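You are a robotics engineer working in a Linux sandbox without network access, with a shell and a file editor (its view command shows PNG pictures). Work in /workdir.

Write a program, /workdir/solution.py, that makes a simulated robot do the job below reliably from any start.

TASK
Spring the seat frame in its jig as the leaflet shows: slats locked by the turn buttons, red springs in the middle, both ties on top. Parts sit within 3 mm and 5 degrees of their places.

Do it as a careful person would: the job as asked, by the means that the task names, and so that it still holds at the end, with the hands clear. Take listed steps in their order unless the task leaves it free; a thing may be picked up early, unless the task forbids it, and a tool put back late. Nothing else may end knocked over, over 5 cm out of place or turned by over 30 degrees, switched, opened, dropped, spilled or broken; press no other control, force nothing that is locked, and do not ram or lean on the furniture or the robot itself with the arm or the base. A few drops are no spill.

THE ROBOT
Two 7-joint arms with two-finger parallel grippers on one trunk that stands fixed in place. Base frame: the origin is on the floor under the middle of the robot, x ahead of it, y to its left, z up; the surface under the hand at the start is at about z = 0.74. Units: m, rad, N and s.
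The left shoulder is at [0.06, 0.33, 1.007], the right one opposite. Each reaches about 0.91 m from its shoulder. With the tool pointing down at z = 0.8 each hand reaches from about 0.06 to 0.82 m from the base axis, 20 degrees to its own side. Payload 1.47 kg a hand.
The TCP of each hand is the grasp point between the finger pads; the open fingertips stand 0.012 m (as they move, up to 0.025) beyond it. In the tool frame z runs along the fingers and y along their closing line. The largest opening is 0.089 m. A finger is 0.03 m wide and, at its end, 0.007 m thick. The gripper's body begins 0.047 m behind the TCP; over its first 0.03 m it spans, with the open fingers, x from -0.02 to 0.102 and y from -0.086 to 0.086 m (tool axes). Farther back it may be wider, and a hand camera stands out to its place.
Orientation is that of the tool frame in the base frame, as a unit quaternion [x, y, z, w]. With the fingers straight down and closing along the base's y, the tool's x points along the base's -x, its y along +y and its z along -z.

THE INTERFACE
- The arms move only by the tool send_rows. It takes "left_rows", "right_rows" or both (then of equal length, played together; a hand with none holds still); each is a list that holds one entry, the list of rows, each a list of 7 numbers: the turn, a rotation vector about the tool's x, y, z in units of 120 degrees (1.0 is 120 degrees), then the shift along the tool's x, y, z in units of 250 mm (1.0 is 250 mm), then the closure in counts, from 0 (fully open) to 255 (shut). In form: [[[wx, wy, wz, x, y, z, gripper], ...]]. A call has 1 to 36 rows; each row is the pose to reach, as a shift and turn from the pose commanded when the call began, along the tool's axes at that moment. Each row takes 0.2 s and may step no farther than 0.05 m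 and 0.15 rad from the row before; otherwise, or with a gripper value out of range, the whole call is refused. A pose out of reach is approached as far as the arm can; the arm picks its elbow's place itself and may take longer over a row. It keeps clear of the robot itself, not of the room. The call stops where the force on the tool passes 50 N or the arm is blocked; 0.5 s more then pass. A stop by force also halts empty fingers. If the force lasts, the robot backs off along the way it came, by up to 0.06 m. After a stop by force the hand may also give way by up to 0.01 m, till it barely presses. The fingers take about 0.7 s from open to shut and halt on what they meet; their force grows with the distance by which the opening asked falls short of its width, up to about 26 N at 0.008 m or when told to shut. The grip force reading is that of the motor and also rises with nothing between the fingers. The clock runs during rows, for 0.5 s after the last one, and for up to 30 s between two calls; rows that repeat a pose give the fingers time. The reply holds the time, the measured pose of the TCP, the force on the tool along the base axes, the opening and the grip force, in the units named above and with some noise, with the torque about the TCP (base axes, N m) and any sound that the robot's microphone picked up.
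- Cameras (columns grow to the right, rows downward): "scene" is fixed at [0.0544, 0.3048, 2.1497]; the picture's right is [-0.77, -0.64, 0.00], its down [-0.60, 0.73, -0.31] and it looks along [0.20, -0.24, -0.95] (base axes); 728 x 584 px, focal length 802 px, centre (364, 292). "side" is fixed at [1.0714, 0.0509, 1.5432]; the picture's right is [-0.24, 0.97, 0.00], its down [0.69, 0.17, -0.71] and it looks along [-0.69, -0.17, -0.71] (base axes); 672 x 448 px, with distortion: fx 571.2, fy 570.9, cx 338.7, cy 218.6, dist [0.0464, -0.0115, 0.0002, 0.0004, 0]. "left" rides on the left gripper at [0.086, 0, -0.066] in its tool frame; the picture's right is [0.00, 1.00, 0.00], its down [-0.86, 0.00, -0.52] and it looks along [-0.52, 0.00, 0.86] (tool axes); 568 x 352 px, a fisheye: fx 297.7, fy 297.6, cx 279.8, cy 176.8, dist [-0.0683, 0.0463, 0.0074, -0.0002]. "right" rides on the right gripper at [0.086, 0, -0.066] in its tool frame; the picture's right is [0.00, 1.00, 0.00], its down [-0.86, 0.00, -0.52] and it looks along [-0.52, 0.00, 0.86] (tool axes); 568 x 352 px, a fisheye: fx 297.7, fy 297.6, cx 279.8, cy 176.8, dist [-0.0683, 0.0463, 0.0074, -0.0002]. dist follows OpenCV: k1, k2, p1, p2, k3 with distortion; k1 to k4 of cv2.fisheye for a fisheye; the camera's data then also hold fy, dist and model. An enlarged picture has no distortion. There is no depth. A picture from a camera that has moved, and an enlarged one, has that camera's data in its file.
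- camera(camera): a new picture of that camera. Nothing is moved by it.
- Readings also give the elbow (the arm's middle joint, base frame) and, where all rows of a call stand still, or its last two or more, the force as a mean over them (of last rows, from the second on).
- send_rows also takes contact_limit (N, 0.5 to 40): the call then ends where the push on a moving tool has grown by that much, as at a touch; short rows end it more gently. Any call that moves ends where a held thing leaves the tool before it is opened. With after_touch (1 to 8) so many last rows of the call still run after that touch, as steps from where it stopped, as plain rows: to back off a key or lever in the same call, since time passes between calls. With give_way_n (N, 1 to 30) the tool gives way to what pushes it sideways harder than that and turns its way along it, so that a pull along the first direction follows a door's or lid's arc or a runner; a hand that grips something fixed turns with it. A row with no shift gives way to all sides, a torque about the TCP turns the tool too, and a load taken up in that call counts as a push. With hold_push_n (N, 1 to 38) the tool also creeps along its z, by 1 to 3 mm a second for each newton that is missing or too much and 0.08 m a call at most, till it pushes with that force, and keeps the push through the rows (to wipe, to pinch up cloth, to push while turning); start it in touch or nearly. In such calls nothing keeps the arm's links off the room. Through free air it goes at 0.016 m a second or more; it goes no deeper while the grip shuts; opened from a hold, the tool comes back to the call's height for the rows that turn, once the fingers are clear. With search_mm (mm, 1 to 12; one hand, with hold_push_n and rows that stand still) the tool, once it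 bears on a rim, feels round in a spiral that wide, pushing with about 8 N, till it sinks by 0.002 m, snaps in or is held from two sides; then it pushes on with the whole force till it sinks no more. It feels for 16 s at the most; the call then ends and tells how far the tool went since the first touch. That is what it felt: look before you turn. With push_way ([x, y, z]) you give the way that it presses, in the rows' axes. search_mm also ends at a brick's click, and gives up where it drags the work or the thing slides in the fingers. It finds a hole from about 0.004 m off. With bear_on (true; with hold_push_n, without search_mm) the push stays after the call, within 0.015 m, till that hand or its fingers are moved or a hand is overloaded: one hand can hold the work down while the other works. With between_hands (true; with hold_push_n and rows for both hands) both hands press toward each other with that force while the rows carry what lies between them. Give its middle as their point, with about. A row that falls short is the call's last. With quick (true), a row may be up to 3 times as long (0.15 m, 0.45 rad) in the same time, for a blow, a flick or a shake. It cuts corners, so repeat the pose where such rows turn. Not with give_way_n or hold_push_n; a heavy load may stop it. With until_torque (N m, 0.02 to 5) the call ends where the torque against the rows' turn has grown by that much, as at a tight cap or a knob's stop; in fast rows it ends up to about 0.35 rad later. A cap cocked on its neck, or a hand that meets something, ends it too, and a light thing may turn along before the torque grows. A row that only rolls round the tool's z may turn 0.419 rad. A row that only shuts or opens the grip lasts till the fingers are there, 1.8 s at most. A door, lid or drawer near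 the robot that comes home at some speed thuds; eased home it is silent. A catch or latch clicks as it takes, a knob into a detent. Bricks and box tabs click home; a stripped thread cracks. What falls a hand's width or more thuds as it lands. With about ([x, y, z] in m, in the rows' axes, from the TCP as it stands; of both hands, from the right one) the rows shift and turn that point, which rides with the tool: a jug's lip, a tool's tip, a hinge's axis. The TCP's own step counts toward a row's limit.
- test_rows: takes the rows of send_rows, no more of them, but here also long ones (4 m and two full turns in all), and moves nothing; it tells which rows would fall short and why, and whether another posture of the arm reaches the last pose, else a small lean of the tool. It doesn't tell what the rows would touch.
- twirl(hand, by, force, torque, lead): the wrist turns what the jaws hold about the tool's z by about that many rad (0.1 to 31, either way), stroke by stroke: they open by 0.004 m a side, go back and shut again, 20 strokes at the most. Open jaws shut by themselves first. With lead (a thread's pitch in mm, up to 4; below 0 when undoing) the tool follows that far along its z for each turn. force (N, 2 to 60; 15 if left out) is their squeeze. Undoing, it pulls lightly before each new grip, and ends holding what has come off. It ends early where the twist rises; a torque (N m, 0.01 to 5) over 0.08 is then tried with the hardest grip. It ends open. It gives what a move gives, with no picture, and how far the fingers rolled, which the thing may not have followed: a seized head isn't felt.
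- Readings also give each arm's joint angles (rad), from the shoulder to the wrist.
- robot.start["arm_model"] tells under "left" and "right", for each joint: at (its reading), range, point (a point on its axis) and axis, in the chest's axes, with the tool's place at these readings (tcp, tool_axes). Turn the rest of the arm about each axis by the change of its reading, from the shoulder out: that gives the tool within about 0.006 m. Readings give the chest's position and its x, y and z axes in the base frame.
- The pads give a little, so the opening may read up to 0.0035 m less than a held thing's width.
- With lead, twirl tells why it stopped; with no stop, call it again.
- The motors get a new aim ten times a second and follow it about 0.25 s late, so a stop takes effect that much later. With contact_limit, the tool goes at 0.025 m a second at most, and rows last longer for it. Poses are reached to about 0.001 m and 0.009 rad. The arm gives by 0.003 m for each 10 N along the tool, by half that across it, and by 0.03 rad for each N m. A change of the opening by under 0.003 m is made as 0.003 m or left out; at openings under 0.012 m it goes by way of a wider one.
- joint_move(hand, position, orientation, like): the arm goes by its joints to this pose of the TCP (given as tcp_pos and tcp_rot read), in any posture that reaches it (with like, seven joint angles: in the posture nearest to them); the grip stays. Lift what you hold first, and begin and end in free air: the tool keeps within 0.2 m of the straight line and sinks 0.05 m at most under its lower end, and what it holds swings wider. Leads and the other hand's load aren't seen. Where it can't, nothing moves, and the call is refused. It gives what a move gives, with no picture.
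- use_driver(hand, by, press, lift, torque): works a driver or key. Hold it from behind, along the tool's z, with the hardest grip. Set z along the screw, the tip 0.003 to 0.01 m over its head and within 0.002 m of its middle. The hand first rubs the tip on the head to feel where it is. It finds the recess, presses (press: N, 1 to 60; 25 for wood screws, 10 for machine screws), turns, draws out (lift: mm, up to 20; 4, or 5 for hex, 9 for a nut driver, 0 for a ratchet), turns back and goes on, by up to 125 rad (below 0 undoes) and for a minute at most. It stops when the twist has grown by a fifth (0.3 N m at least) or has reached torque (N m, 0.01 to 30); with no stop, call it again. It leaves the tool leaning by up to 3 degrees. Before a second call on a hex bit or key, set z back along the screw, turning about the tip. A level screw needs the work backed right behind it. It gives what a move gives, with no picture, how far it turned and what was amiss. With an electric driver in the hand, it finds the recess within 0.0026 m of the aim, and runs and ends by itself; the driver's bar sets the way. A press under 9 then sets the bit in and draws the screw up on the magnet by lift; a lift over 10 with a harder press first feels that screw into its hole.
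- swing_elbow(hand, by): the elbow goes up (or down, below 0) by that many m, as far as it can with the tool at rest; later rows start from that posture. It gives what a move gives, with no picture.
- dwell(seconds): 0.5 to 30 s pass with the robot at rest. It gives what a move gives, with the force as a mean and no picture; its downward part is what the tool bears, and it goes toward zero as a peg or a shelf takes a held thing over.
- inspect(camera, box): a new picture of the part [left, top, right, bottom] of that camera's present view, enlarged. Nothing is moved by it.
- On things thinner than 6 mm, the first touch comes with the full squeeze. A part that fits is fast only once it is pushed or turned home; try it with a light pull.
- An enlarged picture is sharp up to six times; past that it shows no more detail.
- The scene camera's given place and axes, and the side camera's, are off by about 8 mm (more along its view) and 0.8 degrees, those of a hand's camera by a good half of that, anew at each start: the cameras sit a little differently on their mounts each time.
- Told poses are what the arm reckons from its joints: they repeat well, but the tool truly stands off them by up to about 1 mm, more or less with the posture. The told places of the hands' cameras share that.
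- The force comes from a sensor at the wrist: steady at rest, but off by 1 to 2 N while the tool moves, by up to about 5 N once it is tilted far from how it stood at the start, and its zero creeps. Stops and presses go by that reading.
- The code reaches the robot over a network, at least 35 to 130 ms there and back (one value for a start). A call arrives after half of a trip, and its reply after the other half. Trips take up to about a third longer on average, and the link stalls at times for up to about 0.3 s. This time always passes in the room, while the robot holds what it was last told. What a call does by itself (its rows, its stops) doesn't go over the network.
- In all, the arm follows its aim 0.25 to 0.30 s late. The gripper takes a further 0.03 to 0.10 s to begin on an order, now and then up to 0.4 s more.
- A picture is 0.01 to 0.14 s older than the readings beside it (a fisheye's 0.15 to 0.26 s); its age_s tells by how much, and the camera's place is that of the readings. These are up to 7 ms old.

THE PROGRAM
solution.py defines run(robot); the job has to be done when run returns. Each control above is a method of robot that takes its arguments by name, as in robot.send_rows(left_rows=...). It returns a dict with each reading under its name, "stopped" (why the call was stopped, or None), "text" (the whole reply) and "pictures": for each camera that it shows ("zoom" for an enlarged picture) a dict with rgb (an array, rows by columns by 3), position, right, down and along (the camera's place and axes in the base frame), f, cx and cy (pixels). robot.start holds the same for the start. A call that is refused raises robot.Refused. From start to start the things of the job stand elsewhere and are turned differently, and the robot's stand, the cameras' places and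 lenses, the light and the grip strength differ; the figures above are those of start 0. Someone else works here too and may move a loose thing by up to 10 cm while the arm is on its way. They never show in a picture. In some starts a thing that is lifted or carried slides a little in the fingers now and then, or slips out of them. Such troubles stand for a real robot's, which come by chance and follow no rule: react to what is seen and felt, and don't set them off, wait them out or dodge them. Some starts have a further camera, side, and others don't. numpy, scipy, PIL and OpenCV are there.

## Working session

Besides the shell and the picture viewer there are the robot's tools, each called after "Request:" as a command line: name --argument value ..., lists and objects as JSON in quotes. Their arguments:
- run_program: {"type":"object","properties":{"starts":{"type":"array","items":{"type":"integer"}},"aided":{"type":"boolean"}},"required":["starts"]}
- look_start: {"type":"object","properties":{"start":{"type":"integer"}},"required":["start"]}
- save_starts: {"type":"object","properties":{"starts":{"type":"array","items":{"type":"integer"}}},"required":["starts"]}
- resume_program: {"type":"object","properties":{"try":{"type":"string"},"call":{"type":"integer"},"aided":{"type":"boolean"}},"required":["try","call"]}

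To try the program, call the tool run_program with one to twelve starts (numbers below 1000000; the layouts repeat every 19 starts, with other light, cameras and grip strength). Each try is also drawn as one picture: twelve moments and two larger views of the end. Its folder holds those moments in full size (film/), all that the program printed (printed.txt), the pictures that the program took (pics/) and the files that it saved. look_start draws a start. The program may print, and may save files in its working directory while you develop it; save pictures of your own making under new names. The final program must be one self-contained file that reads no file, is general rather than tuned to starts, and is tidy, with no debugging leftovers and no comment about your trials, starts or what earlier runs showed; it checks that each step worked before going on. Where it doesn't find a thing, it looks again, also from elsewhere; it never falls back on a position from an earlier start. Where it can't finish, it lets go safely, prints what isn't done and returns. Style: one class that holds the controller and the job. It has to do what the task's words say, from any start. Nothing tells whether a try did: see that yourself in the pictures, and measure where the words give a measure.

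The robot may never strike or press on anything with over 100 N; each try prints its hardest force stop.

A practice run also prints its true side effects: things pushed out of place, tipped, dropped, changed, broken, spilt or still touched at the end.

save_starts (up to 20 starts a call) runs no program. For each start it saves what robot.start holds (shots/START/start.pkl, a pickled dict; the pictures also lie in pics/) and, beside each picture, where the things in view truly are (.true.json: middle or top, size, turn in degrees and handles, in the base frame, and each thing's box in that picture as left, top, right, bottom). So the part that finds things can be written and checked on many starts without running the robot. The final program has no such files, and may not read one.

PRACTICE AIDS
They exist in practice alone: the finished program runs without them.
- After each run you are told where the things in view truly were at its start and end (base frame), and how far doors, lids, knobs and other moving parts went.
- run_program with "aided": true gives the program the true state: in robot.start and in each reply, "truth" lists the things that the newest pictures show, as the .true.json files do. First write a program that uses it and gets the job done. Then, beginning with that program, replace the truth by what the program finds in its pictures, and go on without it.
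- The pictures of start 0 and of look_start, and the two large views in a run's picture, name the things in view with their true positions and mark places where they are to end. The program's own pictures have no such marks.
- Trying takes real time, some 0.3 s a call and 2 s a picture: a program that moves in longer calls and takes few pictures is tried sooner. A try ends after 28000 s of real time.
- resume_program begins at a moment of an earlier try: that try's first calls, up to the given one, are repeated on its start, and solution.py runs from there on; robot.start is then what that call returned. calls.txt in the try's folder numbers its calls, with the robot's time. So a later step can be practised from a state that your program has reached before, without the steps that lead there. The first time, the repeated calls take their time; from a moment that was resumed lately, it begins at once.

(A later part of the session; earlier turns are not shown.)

```bash
cd /workdir && ls && cat build.sh && wc -l dev/*.py && cat dev/p0_head.py dev/p1_shapes.py
```

```text
build.sh
dev
dev_v1
dev_v2
mont.py
pics
runs
shots
solution.py
start0
tr.py
v
#!/bin/sh
cd /workdir
cat dev/p0_head.py dev/p1_shapes.py dev/p2_fit.py dev/p3_hand.py dev/p4_job.py > solution.py
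[ "$1" = final ] || cat dev/debug.py >> solution.py
[ "$1" = drop ] && cat dev/drop.py >> solution.py
python3 -c "import solution"
    41 dev/base.py
    73 dev/debug.py
    19 dev/drop.py
    17 dev/drop_tilt.py
    23 dev/e1.py
    37 dev/e2.py
    36 dev/e3.py
   110 dev/e4.py
    11 dev/m1.py
    23 dev/m10.py
    18 dev/m11.py
    12 dev/m2.py
    19 dev/m3.py
    45 dev/m4.py
    23 dev/m5.py
    23 dev/m6.py
    37 dev/m7.py
    26 dev/m8.py
    11 dev/m9.py
    74 dev/p0_head.py
   218 dev/p1_shapes.py
   294 dev/p2_fit.py
   187 dev/p3_hand.py
   680 dev/p4_job.py
    12 dev/summ.py
     8 dev/t_stance.py
    33 dev/tools.py
    10 dev/v1.py
    21 dev/v10.py
     6 dev/v11.py
    10 dev/v12.py
    12 dev/v13.py
    11 dev/v2.py
    10 dev/v3.py
    10 dev/v4.py
    24 dev/v5.py
    15 dev/v6.py
    17 dev/v7.py
    28 dev/v8.py
    34 dev/v9.py
  2318 total
"""Springs a seat frame in its jig: slats, turn buttons, red springs, blue springs, ties.

Parts are found in the overhead picture, measured again by the hand cameras just before
they are gripped and just before they are set down, and lowered under a force limit.
Poses are 4 x 4 matrices in the base frame; lengths are metres, angles radians.
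"""
from itertools import product
from types import SimpleNamespace as Record

import cv2
import numpy as np
from scipy.optimize import least_squares, linear_sum_assignment
from scipy.spatial.transform import Rotation

MM = 0.001
DEG = np.pi / 180
UP = np.array([0.0, 0.0, 1.0])


# ---------------------------------------------------------------- poses

def pose(position=(0, 0, 0), turn=(0, 0, 0)):
    """The pose with this position and this rotation vector."""
    return nudge(np.array([*position, *turn], float))


def flat(x=0.0, y=0.0, z=0.0, yaw=0.0):
    """A level pose."""
    return pose((x, y, z), (0, 0, yaw))


def nudge(step):
    """The pose of a six-vector (shift, then rotation vector), or the poses of many."""
    matrix = np.tile(np.eye(4), step.shape[:-1] + (1, 1))
    matrix[..., :3, :3], matrix[..., :3, 3] = Rotation.from_rotvec(step[..., 3:]).as_matrix(), step[..., :3]
    return matrix


def gap(first, second):
    """The six-vector that leads from one pose to another, in the first one's axes."""
    between = np.linalg.inv(first) @ second
    return np.r_[between[:3, 3], Rotation.from_matrix(between[:3, :3]).as_rotvec()]


def carry(matrix, points):
    return np.asarray(points) @ matrix[:3, :3].T + matrix[:3, 3]


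def heading(matrix):
    return np.arctan2(matrix[1, 0], matrix[0, 0])


def lean(matrix):
    """How far a pose's z axis leans from the vertical."""
    return np.arccos(np.clip(matrix[2, 2], -1, 1))


def wrap(angle, period=2 * np.pi):
    return (angle + period / 2) % period - period / 2


def apart(first, second):
    """The horizontal distance between two poses."""
    return np.linalg.norm(first[:2, 3] - second[:2, 3])


def raised(matrix, by):
    return flat(z=by) @ matrix


def spread(shift_mm, turn_deg):
    """Six standard deviations from millimetres and degrees (one value or three of each)."""
    return np.r_[np.ones(3) * shift_mm * MM, np.ones(3) * turn_deg * DEG]


# ---------------------------------------------------------------- the things of the job
# Jig axes: the origin is the middle of the seat frame's top face, x runs along the slats.
# A slat's and a tie's origin is the middle of its underside, x along it; a spring's is its
# middle, z along its axis.

TABLE_HEIGHT = 0.74
TABLE, BOARD = -42 * MM, -30 * MM
BOARD_CORNERS = np.array([[-205, -440], [155, 440]]) * MM
FRAME_HALF = np.array([101.8, 161.8]) * MM
RAIL = 21.7 * MM
PIN_X, BOSS_X = 91 * MM, 42 * MM
SLAT_Y = np.array([-93, -31, 31, 93]) * MM
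BUTTONS = list(product((-PIN_X, PIN_X), (62 * MM, -62 * MM)))
BUTTON_TOP, LOCKED = 14.3 * MM, np.pi / 2
PLATE, PLUG = 3 * MM, 9 * MM
SPRING_HALF, SPRING_RADIUS, WIRE = 37.5 * MM, 26 * MM, 1.5 * MM

STEEL, DARK, WOOD, BRASS, PIVOT, BLACK, RED, BLUE, CONTRAST = range(9)


def colour_channels(rgb):
    """For each material a picture in which it is brighter than what usually surrounds it.

    The last keeps all three colours, with the shadows lifted, for edges of any contrast.
    """
    red, green, blue = cv2.split(rgb)
    low, high = rgb.min(2), rgb.max(2)
    brass = 0.5 * (red + green) - 1.5 * blue
    return [1.5 * low - high, -0.4 * (red + green + blue), 0.5 * (red + green), brass, -brass,
            20 * (0.65 * np.sqrt(low) - np.sqrt(high)), red - green - np.maximum(green - blue, 2 * (blue - green)),
            blue - red, 20 * np.sqrt(rgb)]


def circle(x, y, radius, count):
    """Points on a circle and their outward normals."""
    angle = (np.arange(count) + 0.5) * 2 * np.pi / count
    normals = np.c_[np.cos(angle), np.sin(angle)]
    return normals * radius + (x, y), normals


def oblong(half_x, half_y, step, corner):
    """Points on a rectangle's sides, short of its corners, and their outward normals."""
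    points, normals = [], []
    for normal, depth, half in (((1, 0), half_x, half_y), ((0, 1), half_y, half_x)):
        along = np.linspace(corner - half, half - corner, max(2, int(2 * (half - corner) / step) + 1))
        for sign in (1, -1):
            out = sign * np.array(normal, float)
            points += [out * depth + np.array(normal[::-1]) * t for t in along]
            normals += [out] * len(along)
    return np.array(points), np.array(normals)


def wall(outline, foot, top, channel, keep=None, hollow=False, far_only=False, fine=False):
    """Samples of an upright wall: top and foot, outward normal, and the channel it shows in.

    A wall that is far_only makes a clear edge only where it faces away from the camera;
    a fine one is too small to search for.
    """
    points, normals = outline
    if keep is not None:
        points, normals = points[keep(points)], normals[keep(points)]
    ones = np.ones(len(points))
    return Record(top=np.c_[points, top * ones], foot=np.c_[points, foot * ones],
                  out=np.c_[-normals if hollow else normals, 0 * ones], channel=np.full(len(points), channel),
                  far_only=np.full(len(points), far_only), fine=np.full(len(points), fine))


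def joined(walls):
    return Record(**{key: np.concatenate([vars(w)[key] for w in walls]) for key in vars(walls[0])})


def placed(walls, matrix):
    return Record(**{**vars(walls), "top": carry(matrix, walls.top), "foot": carry(matrix, walls.foot),
                     "out": walls.out @ matrix[:3, :3].T})


def slat_model():
    walls = [wall(oblong(102 * MM, 14 * MM, 4 * MM, 3 * MM), PLATE, PLATE, STEEL,
                  keep=lambda p: abs(abs(p[:, 0]) - BOSS_X) > 25 * MM)]
    for side in (-1, 1):
        walls += [wall(circle(side * BOSS_X, 0, 27 * MM, 40), PLATE, PLATE, STEEL,
                       keep=lambda p: abs(p[:, 1]) > 16 * MM),
                  wall(circle(side * BOSS_X, 0, 21.3 * MM, 32), PLATE, 7.2 * MM, DARK),
                  wall(circle(side * PIN_X, 0, 3 * MM, 10), PLATE, PLATE, STEEL, hollow=True, fine=True)]
    return joined(walls)


def tie_model(close):
    """A tie's four black discs. Close up it may shine, so any edge counts, and its rib shows too."""
    discs = [wall(circle(x, 0, SPRING_RADIUS, 36), PLUG, PLUG + PLATE, CONTRAST if close else BLACK,
                  keep=lambda p: abs(p[:, 1]) > 9 * MM) for x in SLAT_Y]
    rib = wall(oblong(118 * MM, 5.7 * MM, 8 * MM, 2 * MM), 21.7 * MM, 21.7 * MM, CONTRAST)
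    return joined(discs + [rib] * close)


def pivot_model():
    return wall(circle(0, 0, 2.8 * MM, 14), BUTTON_TOP, 15 * MM, PIVOT, fine=True)


def button_model():
    return joined([wall(oblong(24.6 * MM, 4.7 * MM, 4 * MM, 3.5 * MM), 3.5 * MM, BUTTON_TOP, BRASS), pivot_model()])


def frame_model(button_angles, slats):
    """The frame's rails, pins and buttons (at an angle of None, the pivot alone), less what slats hide."""
    def bare(points):
        covered = [(y, 12 * MM) for _, y in BUTTONS] + [(y, 17 * MM) for y in slats]
        return np.all([abs(points[:, 1] - y) > half for y, half in covered], axis=0)

    walls = [wall(oblong(*half, 10 * MM, 6 * MM), BOARD, -1.3 * MM, WOOD, bare, hollow, far_only=True)
             for half, hollow in ((FRAME_HALF, False), (FRAME_HALF - RAIL, True))]
    walls += [wall(circle(x, y, 1.3 * MM, 8), 8.2 * MM, 8.4 * MM, STEEL, fine=True)
              for x, y in product((-PIN_X, PIN_X), SLAT_Y) if y not in slats]
    walls += [placed(pivot_model(), flat(x, y)) if angle is None else placed(button_model(), flat(x, y, 0, -angle))
              for (x, y), angle in zip(BUTTONS, button_angles)]
    return joined(walls)


def spring_model(channel):
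    """Points and tangents along a spring's wire: an hourglass coil between two rings."""
    def coil(t):
        angle = np.pi * (4.5 * t + 0.5)
        radius = np.interp(abs(t), [0, 0.25, 0.5, 0.75], [16.8, 18.4, 22.4, 24.5]) * MM
        return np.c_[radius * np.cos(angle), radius * np.sin(angle), (SPRING_HALF - WIRE) * t]

    t = np.linspace(-0.93, 0.93, 130)
    ring, out = circle(0, 0, SPRING_RADIUS - WIRE, 36)
    rings = [np.c_[ring, np.full(len(ring), side * (SPRING_HALF - WIRE))] for side in (-1, 1)]
    around = np.c_[-out[:, 1], out[:, 0], np.zeros(len(ring))]
    tangent = np.r_[coil(t + 1e-4) - coil(t), around, around]
    return Record(wire=np.vstack([coil(t), *rings]), channel=channel,
                  tangent=tangent / np.linalg.norm(tangent, axis=1, keepdims=True))


def solid(drums):
    """Points that fill upright drums, each given as x, y, radius, foot and top."""
    points = []
    for x, y, radius, foot, top in drums:
        for z in np.linspace(foot, top, int((top - foot) / (5 * MM)) + 2):
            for r in np.arange(radius, 0, -4 * MM) if z in (foot, top) else [radius]:
                ring = circle(x, y, r, int(2 * np.pi * r / (4 * MM)) + 1)[0]
                points.append(np.c_[ring, np.full(len(ring), z)])
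    return np.vstack(points)


def spring_kind(name, channel, rows):
    model = spring_model(channel)
    return Record(name=name, model=model, close_model=model, slack=3 * MM, pitch=0, round=True,
                  width=2 * SPRING_RADIUS,
                  body=solid([(0, 0, SPRING_RADIUS, -SPRING_HALF, SPRING_HALF)]), base=-SPRING_HALF,
                  grip_top=SPRING_HALF, bite=18 * MM, gap=7 * MM, entry=9 * MM,
                  sure=0.6, sigma=spread((4, 4, 2), (4, 4, 30)),
                  places=[flat(x, y, PLATE + SPRING_HALF) for y in rows for x in (BOSS_X, -BOSS_X)])


# A kind of part is gripped `bite` deep below `grip_top` across its `width`, by fingers that
# open by `gap` a side. `base` is its lowest height; it sinks by `entry` into its place.
# A match above `sure` needs no second search; `sigma` is how far a first guess may be off.
# Hand cameras search for `close_model` with this `slack`. Its outline repeats at `pitch`.
SLAT = Record(name="slat", model=slat_model(), close_model=slat_model(), slack=3 * MM, pitch=2 * BOSS_X,
              round=False, width=28 * MM, base=0.0,
              body=solid([(x, 0, 14 * MM, 0, PLATE) for x in np.linspace(-89, 89, 16) * MM]
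                         + [(x, 0, r, 0, z) for x in (-BOSS_X, BOSS_X)
                            for r, z in ((27 * MM, PLATE), (21 * MM, 12 * MM))]),
              grip_top=PLATE, bite=9.5 * MM, gap=7 * MM, entry=10 * MM,
              sure=0.85, sigma=spread(5, (8, 3, 4)), places=[flat(0, y) for y in SLAT_Y])
RED_SPRING = spring_kind("red spring", RED, SLAT_Y[[1, 2]])
BLUE_SPRING = spring_kind("blue spring", BLUE, SLAT_Y[[0, 3]])
TIE = Record(name="tie", model=tie_model(False), close_model=tie_model(True), slack=2 * MM, pitch=62 * MM,
             round=False, width=12 * MM, base=0.0,
             body=solid([(x, 0, 6 * MM, PLUG, 22 * MM) for x in np.linspace(-113, 113, 39) * MM]
                        + [(x, 0, SPRING_RADIUS, 0, PLUG + PLATE) for x in SLAT_Y]),
             grip_top=22 * MM, bite=9 * MM, gap=8 * MM, entry=PLUG,
             sure=0.8, sigma=spread(5, (8, 3, 4)),
             places=[flat(x, 0, PLATE + 2 * SPRING_HALF - PLUG, np.pi / 2) for x in (BOSS_X, -BOSS_X)])
KINDS = [SLAT, RED_SPRING, BLUE_SPRING, TIE]


class Part:
    """One loose or seated part, with its last known pose."""

    def __init__(self, kind, matrix):
        self.kind, self.pose = kind, matrix

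    def cloud(self):
        return carry(self.pose, self.kind.body)


def upright(kind, matrix):
    """A spring is the same either way up: the one of its two poses whose axis points up."""
    return matrix @ pose(turn=(0, np.pi, 0)) if kind.round and matrix[2, 2] < 0 else matrix


def aligned(kind, place, matrix):
    """The place turned about its axis, as the part's symmetry allows, to lie nearest to the pose."""
    turn = heading(np.linalg.inv(place) @ matrix)
    return place @ flat(yaw=turn if kind.round else np.pi * round(turn / np.pi))


def sits_at(part, place):
    error = gap(aligned(part.kind, place, part.pose), part.pose)
    return np.hypot(*error[:2]) < 2.5 * MM and abs(error[2]) < 2.3 * MM and np.linalg.norm(error[3:]) < 4 * DEG


def is_seated(part):
    return any(sits_at(part, place) for place in part.kind.places)


def is_astray(part):
    """Whether a part lies over the frame without sitting in a place of its own."""
    over_frame = np.all(abs(part.cloud()[:, :2]) < FRAME_HALF, axis=1)
    return over_frame.any() and not is_seated(part)


def lies_over(upper, lower):
    nearest = np.linalg.norm(upper.cloud()[:, :2] - lower.pose[:2, 3], axis=1).min()
    return upper.pose[2, 3] > lower.pose[2, 3] + 15 * MM and nearest < 15 * MM
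```

```bash
cd /workdir && cat dev/p3_hand.py
```

```text
# ---------------------------------------------------------------- the hands and their room

SIDE = {"left": 1, "right": -1}
SHOULDER = np.array([0.06, 0.33, 1.007])
WRIST = (0, 0, -0.265)
NEAREST, REACH = 0.28, 0.712
WRIST_RANGE = 163 * DEG
WIDEST = 0.0889
SQUARE, CROSSWISE = 18 * DEG, 58 * DEG
HAND_BOX = [108, 0, 460, 352]
DOWN = np.diag([-1.0, 1.0, -1.0, 1.0])


def tool(x, y, z, yaw, pitch=0.0):
    """A tool pose with the fingers down; at yaw 0 they close along y, the camera toward -x."""
    return flat(x, y, z, yaw) @ DOWN @ pose(turn=(0, pitch, 0))


def tool_yaw(matrix):
    return np.arctan2(-matrix[0, 1], matrix[1, 1])


def backed(matrix, by):
    return matrix @ flat(z=-by)


def tip_length(opening):
    """How far the fingertips stand beyond the TCP."""
    return np.interp(opening / MM, [0, 19, 30, 40, 54, 68, 89], [24.1, 24.8, 24.5, 23.8, 21.9, 18.7, 11.9]) * MM


def grasp_offset(kind):
    """The tool's pose in a part's axes when it holds the part."""
    return tool(0, 0, kind.grip_top - kind.bite + tip_length(kind.width), 0)


def tool_poses(kind, matrix, offset):
    """The tool poses that go with a part's pose, one for each turn that its symmetry allows."""
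    return np.array([matrix @ flat(yaw=a * DEG) @ offset for a in range(0, 360, 10 if kind.round else 180)])


def grasps(kind, matrix):
    """Tool poses that grip a part.

    A slat that has rolled may be taken with the tool more upright than it. A toppled spring
    is taken across an end ring, aslant or from above, or from end to end.
    """
    offset = grasp_offset(kind)
    if kind is SLAT and abs(roll := np.arctan2(matrix[2, 1], matrix[2, 2])) > 6 * DEG:
        return np.concatenate([tool_poses(kind, matrix @ pose(turn=(-share * roll, 0, 0)), offset)
                               for share in (0, 0.5, 1) if share * abs(roll) < 35 * DEG])
    if not kind.round or lean(matrix) < SQUARE:
        return tool_poses(kind, matrix, offset)
    poses, lying = [], lean(matrix) > 70 * DEG
    for end in (1, -1) if lying else (1,):
        axis = end * matrix[:3, 2]
        ring, yaw = matrix[:3, 3] + (SPRING_HALF - WIRE) * axis, np.arctan2(axis[1], axis[0])
        poses += [backed(tool(*ring, yaw + turn, pitch), offset[2, 3] - (SPRING_HALF - WIRE))
                  for turn, pitch in ((0, min(lean(matrix), 45 * DEG)), (0, 0), (np.pi, 0))]
        if lying:
            across = tool(*matrix[:3, 3], yaw - np.pi / 2) @ pose(turn=(-np.arcsin(axis[2]), 0, 0))
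            poses.append(backed(across, SPRING_RADIUS - kind.bite + tip_length(2 * SPRING_HALF)))
    return np.array(poses)


def span(kind, held):
    """The width between the fingers of a part with this pose in the tool's axes."""
    return 2 * SPRING_HALF if kind.round and abs(held[1, 2]) > 0.7 else kind.width


def gape(kind, held):
    """How far the fingers open for a part with this pose in the tool's axes."""
    return min(span(kind, held) + 2 * kind.gap, WIDEST)


def slant(held):
    """The angle between the tool's axis and that of a part with this pose in the tool's axes."""
    return np.arccos(min(abs(held[2, 2]), 1.0))


def stance(kind, held):
    """The tool's pose, in the axes of a part standing on the board, for setting that part down.

    A spring held aslant is let go leaning, so that it rocks onto its base; one held
    crosswise is laid on its side.
    """
    offset = np.linalg.inv(DOWN @ upright(kind, DOWN @ held))
    if not kind.round or slant(held) < SQUARE:
        return offset
    tilt = np.pi / 2 if slant(held) > CROSSWISE else min(slant(held) - SQUARE, 24 * DEG)
    hinge = np.cross(UP, offset[:3, 2])
    lift = SPRING_HALF * (np.cos(tilt) - 1) + SPRING_RADIUS * np.sin(tilt)
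    return pose(lift * UP, tilt * hinge / np.linalg.norm(hinge)) @ offset


def finger_sections(opening, side):
    """Corners of cross-sections of a finger, from its tip to the gripper's body, in tool axes."""
    tip, inner = tip_length(opening) / MM, opening / 2 / MM
    sections = [(13, inner, inner + 8, tip), (13, inner, inner + 14, tip - 22), (15, inner, inner + 24, tip - 44),
                (20, 12, max(inner + 42, 66), -47)]
    return [np.array([(x, side * y, z) for x in (-half, half) for y in (near, far)]) * MM
            for half, near, far, z in sections]


def hand_points(opening):
    """Points on the fingers, under the gripper's body and camera and round the wrist, in tool axes."""
    points = [np.c_[spots((-0.02, -0.086), (0.102, 0.086), 0.0244), np.full(48, -0.047)]]
    points += [np.c_[circle(0, 0, 0.07, 16)[0], np.full(16, z)] for z in np.arange(-0.08, -0.25, -0.025)]
    for side in (-1, 1):
        sections = finger_sections(opening, side)
        for lower, upper in zip(sections, sections[1:]):
            for corners in (lower, (lower + upper) / 2):
                points += [corners, (corners[:2] + corners[2:]) / 2]
    return np.vstack(points)


def hide_hand(view, tcp, opening, margin):
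    for side in (-1, 1):
        sections = finger_sections(opening, side)
        for lower, upper in zip(sections, sections[1:]):
            hide(view, carry(tcp, np.r_[lower, upper]), margin)
    view.hidden[int(0.92 * len(view.hidden)):] = 1


def solve_mount(sightings):
    """The hand camera's mounting error and the frame's pose that explain these sightings of it."""
    sigma = np.r_[spread(6, 0.5), spread((50, 50, 0.7), (0.03, 0.03, 10))]
    play = np.diag(spread(0.6, 0.2) ** 2)
    weights = [np.linalg.inv(np.linalg.cholesky(np.linalg.inv(found.information + np.eye(6)) + play))
               for _, found in sightings]

    def misfit(values):
        fix, frame = nudge(values[:6]), nudge(values[6:])
        terms = [weight @ gap(view.told @ fix @ np.linalg.inv(view.pose) @ found.pose, frame)
                 for (view, found), weight in zip(sightings, weights)]
        return np.concatenate([values / sigma, *terms])

    values = least_squares(misfit, np.zeros(12), x_scale=MM, loss="soft_l1", f_scale=2).x
    return nudge(values[:6]), nudge(values[6:])


MAP_CELL, MAP_CORNER, MAP_SHAPE = 2 * MM, np.array([-0.5, -1.0]), (550, 1000)
FIXTURE = solid([(x, y, 11 * MM, 0, 0) for x, y in oblong(*(FRAME_HALF - RAIL / 2), 8 * MM, 0)[0]]
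                + [(x, y, 7 * MM, -12 * MM, -12 * MM) for x, y in oblong(*(FRAME_HALF + 6 * MM), 8 * MM, 0)[0]]
                + [(x, y, 3 * MM, 10 * MM, 10 * MM) for x, y in product((-PIN_X, PIN_X), SLAT_Y)]
                + [(x, y, 25 * MM, BUTTON_TOP, BUTTON_TOP) for x, y in BUTTONS])
RESTS = solid([(x * MM, y * MM, 7 * MM, 0, 0) for x in (-76, 76) for y in (-14, -5, 5, 14)])


def map_cells(points):
    cells = np.round((points[..., :2] - MAP_CORNER) / MAP_CELL).astype(int)
    return cells[..., 0].clip(0, MAP_SHAPE[0] - 1), cells[..., 1].clip(0, MAP_SHAPE[1] - 1)


def height_map(clouds, margin):
    """The heights of table, board, frame, leaflet and these point clouds, widened by the margin."""
    x, y = np.moveaxis(np.indices(MAP_SHAPE).T.swapaxes(0, 1) * MAP_CELL + MAP_CORNER, 2, 0)
    (x0, y0), (x1, y1) = BOARD_CORNERS
    heights = np.where((x > x0) & (x < x1) & (y > y0) & (y < y1), BOARD, TABLE)
    heights = np.where((x > x1) & (abs(y) < 0.36), np.minimum(TABLE + 1.73 * (x - x1), 0.24), heights)
    points = np.vstack([FIXTURE, *clouds])
    np.maximum.at(heights, map_cells(points), points[:, 2])
    size = 2 * round(margin / MAP_CELL) + 1
    return cv2.dilate(heights, cv2.getStructuringElement(cv2.MORPH_ELLIPSE, (size, size)))


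def intrusion(heights, poses, points):
    """For each pose, how deep the deepest of these points lies under the height map."""
    moved = points @ np.swapaxes(poses[:, :3, :3], 1, 2) + poses[:, None, :3, 3]
    return (heights[map_cells(moved)] - moved[..., 2]).max(1)


def off_board(positions, margin):
    """How far positions lie outside the board, less a margin all round."""
    low, high = BOARD_CORNERS
    return np.maximum(np.maximum(low + margin - positions, positions - high + margin), 0).sum(-1)


def paced(poses, step, rate):
    """Evenly timed poses along a path, at most a step and a turn of this rate apart."""
    gaps = np.array([gap(a, b) for a, b in zip(poses, poses[1:])])
    cost = np.maximum(np.linalg.norm(gaps[:, :3], axis=1) / step, np.linalg.norm(gaps[:, 3:], axis=1) / rate)
    clock = np.r_[0, np.cumsum(cost + 1e-9)]
    marks = np.interp(np.linspace(0, clock[-1], int(clock[-1]) + 2)[1:], clock, np.arange(len(clock)))
    legs = np.minimum(marks.astype(int), len(gaps) - 1)
    return [poses[k] @ nudge(gaps[k] * (mark - k)) for k, mark in zip(legs, marks)]
```

```bash
cd /workdir && sed -n 1,360p dev/p4_job.py
```

```text
# ---------------------------------------------------------------- the controller and the job

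class Setback(Exception):
    """A step went wrong in a way that a fresh look and another attempt may mend."""


class SeatSpringer:
    """Drives the robot through the leaflet's steps. Its poses are in jig axes.

    Each camera has its own idea of where the jig stands, which takes up that camera's or
    that arm's errors. One hand at a time works over the board; the other waits beside it.
    """

    def __init__(self, robot):
        self.robot = robot
        self.reading = robot.start
        self.jig = dict.fromkeys(("scene", *SIDE), flat(z=TABLE_HEIGHT - TABLE))
        self.mount = {}
        self.drift = {hand: np.zeros(6) for hand in SIDE}
        self.closure = dict.fromkeys(SIDE, 0)
        self.parked = set()
        self.frame_found = False
        self.parts = []
        self.rests = []
        self.buttons = [0.0] * len(BUTTONS)
        self.load = None
        self.cramped = None
        self.misses = []
        self.surveyed_for = None

    # ------------------------------------------------------------ readings and reach

    def tcp(self, hand):
        turn = Rotation.from_quat(self.reading[f"{hand}_tcp_rot"]).as_rotvec()
        return np.linalg.inv(self.jig[hand]) @ pose(self.reading[f"{hand}_tcp_pos"], turn)

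    def opening(self, hand):
        return self.reading[f"{hand}_grip_width"]

    def arm(self, hand, tcp):
        """The line from the shoulder to the wrist with the tool at this pose."""
        return carry(tcp, WRIST) - carry(np.linalg.inv(self.jig[hand]), SHOULDER * (1, SIDE[hand], 1))

    def overreach(self, hand, tcp):
        return max(0.0, np.linalg.norm(self.arm(hand, tcp)) - REACH)

    def azimuth(self, hand, tcp):
        x, y, _ = self.arm(hand, tcp)
        return np.arctan2(y, x)

    def wrist_angle(self, hand, tcp):
        """Where the last joint would stand with the tool at this pose."""
        now = self.tcp(hand)
        change = tool_yaw(tcp) - tool_yaw(now) - self.azimuth(hand, tcp) + self.azimuth(hand, now)
        return wrap(self.reading[f"{hand}_joint angles"][6] + SIDE[hand] * change)

    def swing(self, hand, tcp):
        """The turn about the vertical to this pose, the way round that the wrist allows."""
        joint_turn = self.wrist_angle(hand, tcp) - self.reading[f"{hand}_joint angles"][6]
        return SIDE[hand] * joint_turn + wrap(self.azimuth(hand, tcp) - self.azimuth(hand, self.tcp(hand)))

    def leaned(self, hand, tcp):
        """The pose leaned outward about the fingertips as far as the arm's reach demands."""
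        angle, azimuth = min(self.overreach(hand, tcp) / 0.27, 8 * DEG), self.azimuth(hand, tcp)
        tips = pose(carry(tcp, (0, 0, 0.024)))
        return tips @ pose(turn=angle * np.array([np.sin(azimuth), -np.cos(azimuth), 0])) @ np.linalg.inv(tips) @ tcp

    def strain(self, hand, tcp):
        """A cost for poses too far or too near for the arm, or near the ends of the wrist's ranges."""
        wrist, azimuth = abs(self.wrist_angle(hand, tcp)), self.azimuth(hand, tcp)
        inward = -tcp[:2, 2] @ (np.cos(azimuth), np.sin(azimuth))
        folded = max(0, NEAREST - np.linalg.norm(self.arm(hand, tcp)))
        return (100 * (self.overreach(hand, tcp) + folded) + 12 * max(0, inward - 0.15)
                + 20 * max(0, wrist - WRIST_RANGE) + max(0, wrist - 140 * DEG) / 4)

    def reaches(self, hand, kind, matrix):
        return self.overreach(hand, raised(flat(*matrix[:3, 3]) @ grasp_offset(kind), 0.02)) == 0

    def obstacles(self, margin, parts=None):
        return height_map([part.cloud() for part in (self.parts if parts is None else parts)] + self.rests, margin)

    def costs(self, hand, poses, points, parts=None):
        """How strained these tool poses are, and how cramped for a hand with these points."""
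        cost = np.array([self.strain(hand, tcp) + 0.03 * abs(self.swing(hand, tcp)) for tcp in poses])
        for margin, weight in ((2 * MM, 2.0), (6 * MM, 0.5), (12 * MM, 0.2)):
            depth = np.maximum(intrusion(self.obstacles(margin, parts), poses, points), 0)
            cost += weight * (np.minimum(depth / (10 * MM), 1.5) + depth / (40 * MM))
        return cost

    def plan_grasp(self, hands, part):
        """The best hand and tool pose for gripping a part, and the loose parts in their way."""
        options = grasps(part.kind, part.pose)
        holds = np.linalg.inv(options) @ part.pose
        points = np.array([hand_points(gape(part.kind, held)) for held in holds])
        seated = [other for other in self.parts if other is not part and is_seated(other)]
        loose = [other for other in self.parts if other is not part and other not in seated]
        bare = np.maximum(intrusion(self.obstacles(2 * MM, []), options, points), 0)
        hinders = [intrusion(self.obstacles(2 * MM, [other]), options, points) > bare + 4 * MM for other in loose]
        awkward = np.array([2 * slant(held) + 2 * (slant(held) > CROSSWISE) for held in holds])
        tried = np.array([sum(abs(tcp - miss)[:3].max() < 0.25 and apart(tcp, miss) < 0.02 for miss in self.misses)
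                          for tcp in options])
        table = np.array([self.costs(hand, options, points, seated + loose) + self.costs(hand, options, points, seated)
                          + sum(hinders) + awkward + 4 * tried for hand in hands])
        row, best = np.unravel_index(table.argmin(), table.shape)
        return hands[row], options[best], [other for other, hinder in zip(loose, hinders) if hinder[best]]

    # ------------------------------------------------------------ motion

    def note(self, reply):
        """Keeps a reply's readings, and makes sure that the load is still in the fingers."""
        self.reading = reply
        if self.load and self.opening(self.load.hand) < 4 * MM:
            name, self.load = self.load.part.kind.name, None
            raise Setback(f"a {name} slipped out of the fingers")

    def follow(self, hand, poses, **limits):
        """Sends the hand through these poses, one a row. Tells whether a limit ended the move."""
        for first in range(0, len(poses), 24):
            batch = poses[first:first + 24] + poses[-1:] * (2 if first + 24 >= len(poses) else 0)
            steps = [gap(self.tcp(hand), target) for target in batch]
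            rows = [[*(step[3:] / (120 * DEG)).tolist(), *(step[:3] / 0.25).tolist(), self.closure[hand]]
                    for step in steps]
            self.note(self.robot.send_rows(**{f"{hand}_rows": [rows]}, **limits))
            if self.reading["stopped"]:
                if limits:
                    return True
                raise Setback(self.reading["stopped"])
            error = gap(self.tcp(hand), batch[-1])
            if np.linalg.norm(error[:3]) > 12 * MM or np.linalg.norm(error[3:]) > 4 * DEG:
                raise Setback(f"the {hand} arm fell short")
        return False

    def move(self, hand, target, step=0.02):
        self.follow(hand, paced([self.tcp(hand), target], step, 0.08))

    def settle(self, hand, target):
        """Moves to the target and takes out what error the arm leaves."""
        for _ in range(4):
            self.move(hand, target, 0.01)
            error = gap(self.tcp(hand), target)
            if np.linalg.norm(error[:2]) + 0.1 * abs(error[5]) < 0.6 * MM:
                break

    def approach(self, hand, target, slow):
        """Moves straight toward the target, its last stretch slowly. Tells whether it touched."""
        start = self.tcp(hand)
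        way = gap(start, target)
        brake = start @ nudge(way * max(0.0, 1 - slow / max(np.linalg.norm(way[:3]), 1e-6)))
        poses = paced([start, brake], 4 * MM, 0.03) + paced([brake, target], 1.5 * MM, 0.03)
        return self.follow(hand, poses, contact_limit=4)

    def set_jaws(self, hand, opening, wait=True):
        self.closure[hand] = int(np.clip(round(255 * (1 - opening / WIDEST)), 0, 255))
        if wait:
            self.note(self.robot.send_rows(**{f"{hand}_rows": [[[0] * 6 + [self.closure[hand]]]]}))

    def grip(self, hand, width):
        """Shuts the fingers. Tells whether they have met something of this width."""
        self.set_jaws(hand, 0)
        return 0.72 * width < self.opening(hand) < width + 4 * MM

    def route(self, hand, goal, bow, timing):
        """Poses on an arc to the goal, turning early (timing 1), evenly (0) or late (-1)."""
        start, swing = self.tcp(hand), self.swing(hand, goal)
        way = goal[:3, 3] - start[:3, 3]
        share = np.linspace(0, 1, 41)[:, None]
        turned = np.clip(share * (1 + abs(timing)) + min(timing, 0), 0, 1)
        poses = (nudge(turned * (0, 0, 0, 0, 0, swing)) @ start
                 @ nudge(turned * np.r_[0, 0, 0, gap(start, flat(yaw=-swing) @ goal)[3:]]))
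        poses[:, :3, 3] = start[:3, 3] + share * way + 4 * share * (1 - share) * bow * np.cross(UP, way)
        return poses

    def travel(self, hand, goal):
        """Goes up, clear of all known things to above the goal, and down to it.

        A load is carried no higher than it has to be and over the board, in case it falls.
        """
        start, load = self.tcp(hand), self.load if self.load and self.load.hand == hand else None
        points = hand_points(max(self.opening(hand), WIDEST * (1 - self.closure[hand] / 255)))
        if load:
            points = np.r_[points, carry(load.held, load.part.kind.body[::3])]
        heights = self.obstacles(8 * MM if load else 20 * MM)
        if not load:
            heights = np.maximum(heights, 0.05)
        options = []
        for bow, timing in product((0, 0.12, -0.12, 0.25, -0.25, 0.4, -0.4), (0, 1, -1)) if load else [(0, 0)]:
            poses = self.route(hand, goal, bow, timing)
            need = poses[:, 2, 3] + intrusion(heights, poses, points) + 17 * MM
            need[[0, -1]] = np.maximum(need[[0, -1]], (start[2, 3], goal[2, 3]))
            run = np.r_[0, np.cumsum(np.linalg.norm(np.diff(poses[:, :2, 3], axis=0), axis=1))]
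            slope = 1.0 if load else 0.3
            poses[:, 2, 3] = (need - slope * abs(run[:, None] - run)).max(1)
            exposure = poses[:, 2, 3] - min(start[2, 3], goal[2, 3]) + 2 * off_board(poses[:, :2, 3], 0.03) + 0.05
            reach = max(self.overreach(hand, tcp) for tcp in poses[::4])
            options.append((exposure.mean() * (run[-1] + 0.2) + reach + 0.001 * abs(timing), poses))
        poses = [self.leaned(hand, tcp) for tcp in min(options, key=lambda option: option[0])[1]]
        step, rate = (0.022, 0.09) if load else (0.04, 0.12)
        self.follow(hand, paced([start, poses[0]], 0.6 * step, rate) + paced(poses, step, rate)
                    + paced([poses[-1], self.leaned(hand, goal)], 0.6 * step, rate))

    def park(self, hand):
        """Takes the hand out of the overhead camera's way and gives the arm its usual posture."""
        if hand in self.parked:
            return
        rest = tool(0.2, 0.62 * SIDE[hand], 1.08, np.pi)
        in_jig = np.linalg.inv(self.jig[hand]) @ rest
        if self.frame_found:
            self.travel(hand, in_jig)
        bearing = SIDE[hand] * (self.azimuth(hand, in_jig) + heading(self.jig[hand]))
        self.note(self.robot.joint_move(hand=hand, position=rest[:3, 3].tolist(),
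                                        orientation=Rotation.from_matrix(rest[:3, :3]).as_quat().tolist(),
                                        like=[-bearing, -0.5, 0.0, 2.2, 0.0, 1.45, -bearing]))
        if self.reading["stopped"]:
            raise Setback(self.reading["stopped"])
        self.parked.add(hand)

    def engage(self, hand):
        """Makes this the working hand, with the other one out of its way."""
        for other in SIDE.keys() - {hand}:
            self.park(other)
        self.parked.discard(hand)

    # ------------------------------------------------------------ looking

    def look(self, hand):
        """A picture from a hand's camera, taken once the arm has come to rest."""
        self.note(self.robot.dwell(seconds=0.5))
        picture = self.robot.inspect(camera=hand, box=HAND_BOX)["pictures"]["zoom"]
        view = make_view(picture, self.jig[hand], self.mount.get(hand, np.eye(4)))
        hide_hand(view, self.tcp(hand), self.opening(hand), 6 if hand in self.mount else 22)
        return view

    def look_from(self, hand, x, y, z, yaw, pitch):
        """A picture from this pose, or from as near to it as the arm reaches."""
        self.engage(hand)
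        goal = tool(x, y, z, yaw, pitch)
        arm = self.arm(hand, goal) * (1, 1, 0)
        goal[:3, 3] -= arm / np.linalg.norm(arm) * 1.1 * self.overreach(hand, goal)
        self.set_jaws(hand, WIDEST, wait=False)
        self.travel(hand, goal)
        return self.look(hand)

    def overhead(self, centres):
        """Enlarged overhead pictures round these points of the jig."""
        whole = make_view(self.robot.start["pictures"]["scene"], self.jig["scene"])
        size, views = np.array(whole.hidden.shape[::-1]), []
        for centre in centres:
            pixel, depth = project(whole, np.array([*centre, 0.0]))
            half = 0.21 * whole.f / depth * size / size.min()
            if np.all((pixel > -half / 2) & (pixel < size + half / 2)):
                middle = np.clip(pixel, half, size - half)
                box = np.r_[middle - half, middle + half].astype(int).tolist()
                views.append(make_view(self.robot.inspect(camera="scene", box=box)["pictures"]["zoom"],
                                       self.jig["scene"]))
        return views

    def fixture_model(self, unknown_button=None):
        angles = [None if index == unknown_button else angle for index, angle in enumerate(self.buttons)]
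        return frame_model(angles, [y for y, place in zip(SLAT_Y, SLAT.places) if self.filled(SLAT, place)])

    def local_frame(self, hand, view, unknown_button=None):
        """The frame's pose in a hand's picture: it has play in the jig, and the arm has its errors."""
        expected, sigma = nudge(self.drift[hand]), spread((1, 1, 0.6), (0.08, 0.08, 0.25))
        found = fit([view], self.fixture_model(unknown_button), expected, sigma)
        if found.match < 0.33 or found.seen < 0.1:
            return expected
        self.drift[hand] += 0.4 * gap(expected, found.pose)
        return found.pose

    def find_frame(self):
        """Finds the seat frame from overhead, else with a hand's camera."""
        for hand in SIDE:
            self.park(hand)
        model = self.fixture_model()
        guesses = scattered(spots((0.25, -0.45), (0.85, 0.45), 0.01), [flat(yaw=a * DEG) for a in range(-90, 90, 4)])
        for camera in ("scene", *SIDE):
            if camera == "scene":
                view = make_view(self.robot.camera(camera=camera)["pictures"][camera], self.jig[camera])
            else:
                view = self.look_from(camera, 0.45, 0.1 * SIDE[camera], 0.3, np.pi, 30 * DEG)
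            found = search([view], model, guesses, spread(15, 1), 6 * MM, 3)[0]
            if merit(found) > 0.55:
                break
        else:
            raise Setback("the seat frame is not in sight")
        frame = self.jig[camera] @ found.pose
        self.jig = dict.fromkeys(self.jig, flat(*frame[:2, 3], TABLE_HEIGHT - TABLE, wrap(heading(frame), np.pi)))
        self.frame_found = True
        self.register_overhead()

    def register_overhead(self):
        guesses = scattered(spots((-0.04, -0.04), (0.04, 0.04), 4 * MM), [flat(yaw=a * DEG) for a in (-1, 0, 1)])
        views, model = self.overhead([(0, 0)]), self.fixture_model()
        found = search(views, model, guesses, spread(15, 0.8), 4 * MM, 3)[0]
        if found.match > 0.55:
            self.jig["scene"] = self.jig["scene"] @ fit(views, model, found.pose, spread(15, 0.8)).pose

    def calibrate(self, hand):
        """Finds the hand camera's true mount and the frame's place from all round the frame."""
        model, sightings, mount, frame = self.fixture_model(), [], np.eye(4), np.eye(4)
        for x, z, yaw, pitch in ((-0.04, 0.115, 180, 30), (0, 0.135, 190, 0), (0, 0.135, 100, 0), (0, 0.135, 15, 0)):
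            view = self.look_from(hand, x, 0, z, SIDE[hand] * yaw * DEG, pitch * DEG)
            view.pose = view.told @ mount
            guesses = frame @ shaken(spread((8, 8, 5) if sightings else (18, 18, 6), (0.4, 0.4, 0.8)), 6000)
            found = search([view], model, guesses, spread(8, 1), count=3)[0]
            if merit(found) > 0.6:
                sightings.append((view, fit([view], model, found.pose, spread(8, 1), 2 * MM)))
                mount, frame = solve_mount(sightings)
        if len(sightings) < 3:
            raise Setback(f"the {hand} camera can't make out the frame")
        self.mount[hand], self.jig[hand] = mount, self.jig[hand] @ frame

    def outlooks(self):
        """Sets of views of the work place: from overhead, then farther afield, then by hand."""
        yield self.overhead([(-0.03, y) for y in (-0.39, -0.13, 0.13, 0.39)])
        yield self.overhead([(-0.03, -0.7), (-0.03, 0.7), (0.28, -0.4), (0.28, 0.4)])
        for hand, y in product(SIDE, (0.42, 0.22, 0.02)):
            yield [self.look_from(hand, -0.1, y * SIDE[hand], 0.22, np.pi, 30 * DEG)]

    def survey(self, wanted):
        """Brings the list of parts up to date; looks on from elsewhere while wanted ones are missing."""
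        for hand in SIDE:
            self.park(hand)
        outlooks = self.outlooks()
        views = next(outlooks)
        for kind in reversed(KINDS):
            self.parts = [part for part in self.parts if part.kind is not kind or self.still_there(views, part)]
            self.discover(views, kind)
            while kind is wanted and self.missing(kind) and (farther := next(outlooks, None)) is not None:
                self.discover(farther, kind)
        if not any(part.kind.round and is_seated(part) for part in self.parts):
            for index, known in enumerate(self.buttons):
                angle = button_angle(views, index)
                if angle is not None and abs(angle - known) > 20 * DEG:
                    self.buttons[index] = angle
        if not self.rests:
            self.rests = [carry(flat(*part.pose[:2, 3], BOARD + 8 * MM, heading(part.pose)), RESTS)
                          for part in self.parts if part.kind is SLAT]

    def discover(self, views, kind):
        """Adds the missing parts of a kind that these views show."""
        if views and self.missing(kind):
            for part in self.parts:
                if part.kind.round == kind.round:
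                    claim(views, part.kind.model, part.pose)
            self.parts += [Part(kind, matrix) for matrix in find_parts(views, kind, self.missing(kind))]
            for view in views:
                view.taken[:] = 0

    def still_there(self, views, part):
        """Whether a known part is where it was, as far as these views can tell."""
        if is_seated(part) and self.covered(part):
            return True
        found = refit(views, part.kind.model, part.pose, spread((3, 3, 0.5), (1, 1, 5)), part.kind.pitch, 4 * MM)
        return found.seen < 0.5 or (found.match > FAIR_MATCH and apart(part.pose, found.pose) < 4.5 * MM)

    # ------------------------------------------------------------ the state of the job

    def missing(self, kind):
```

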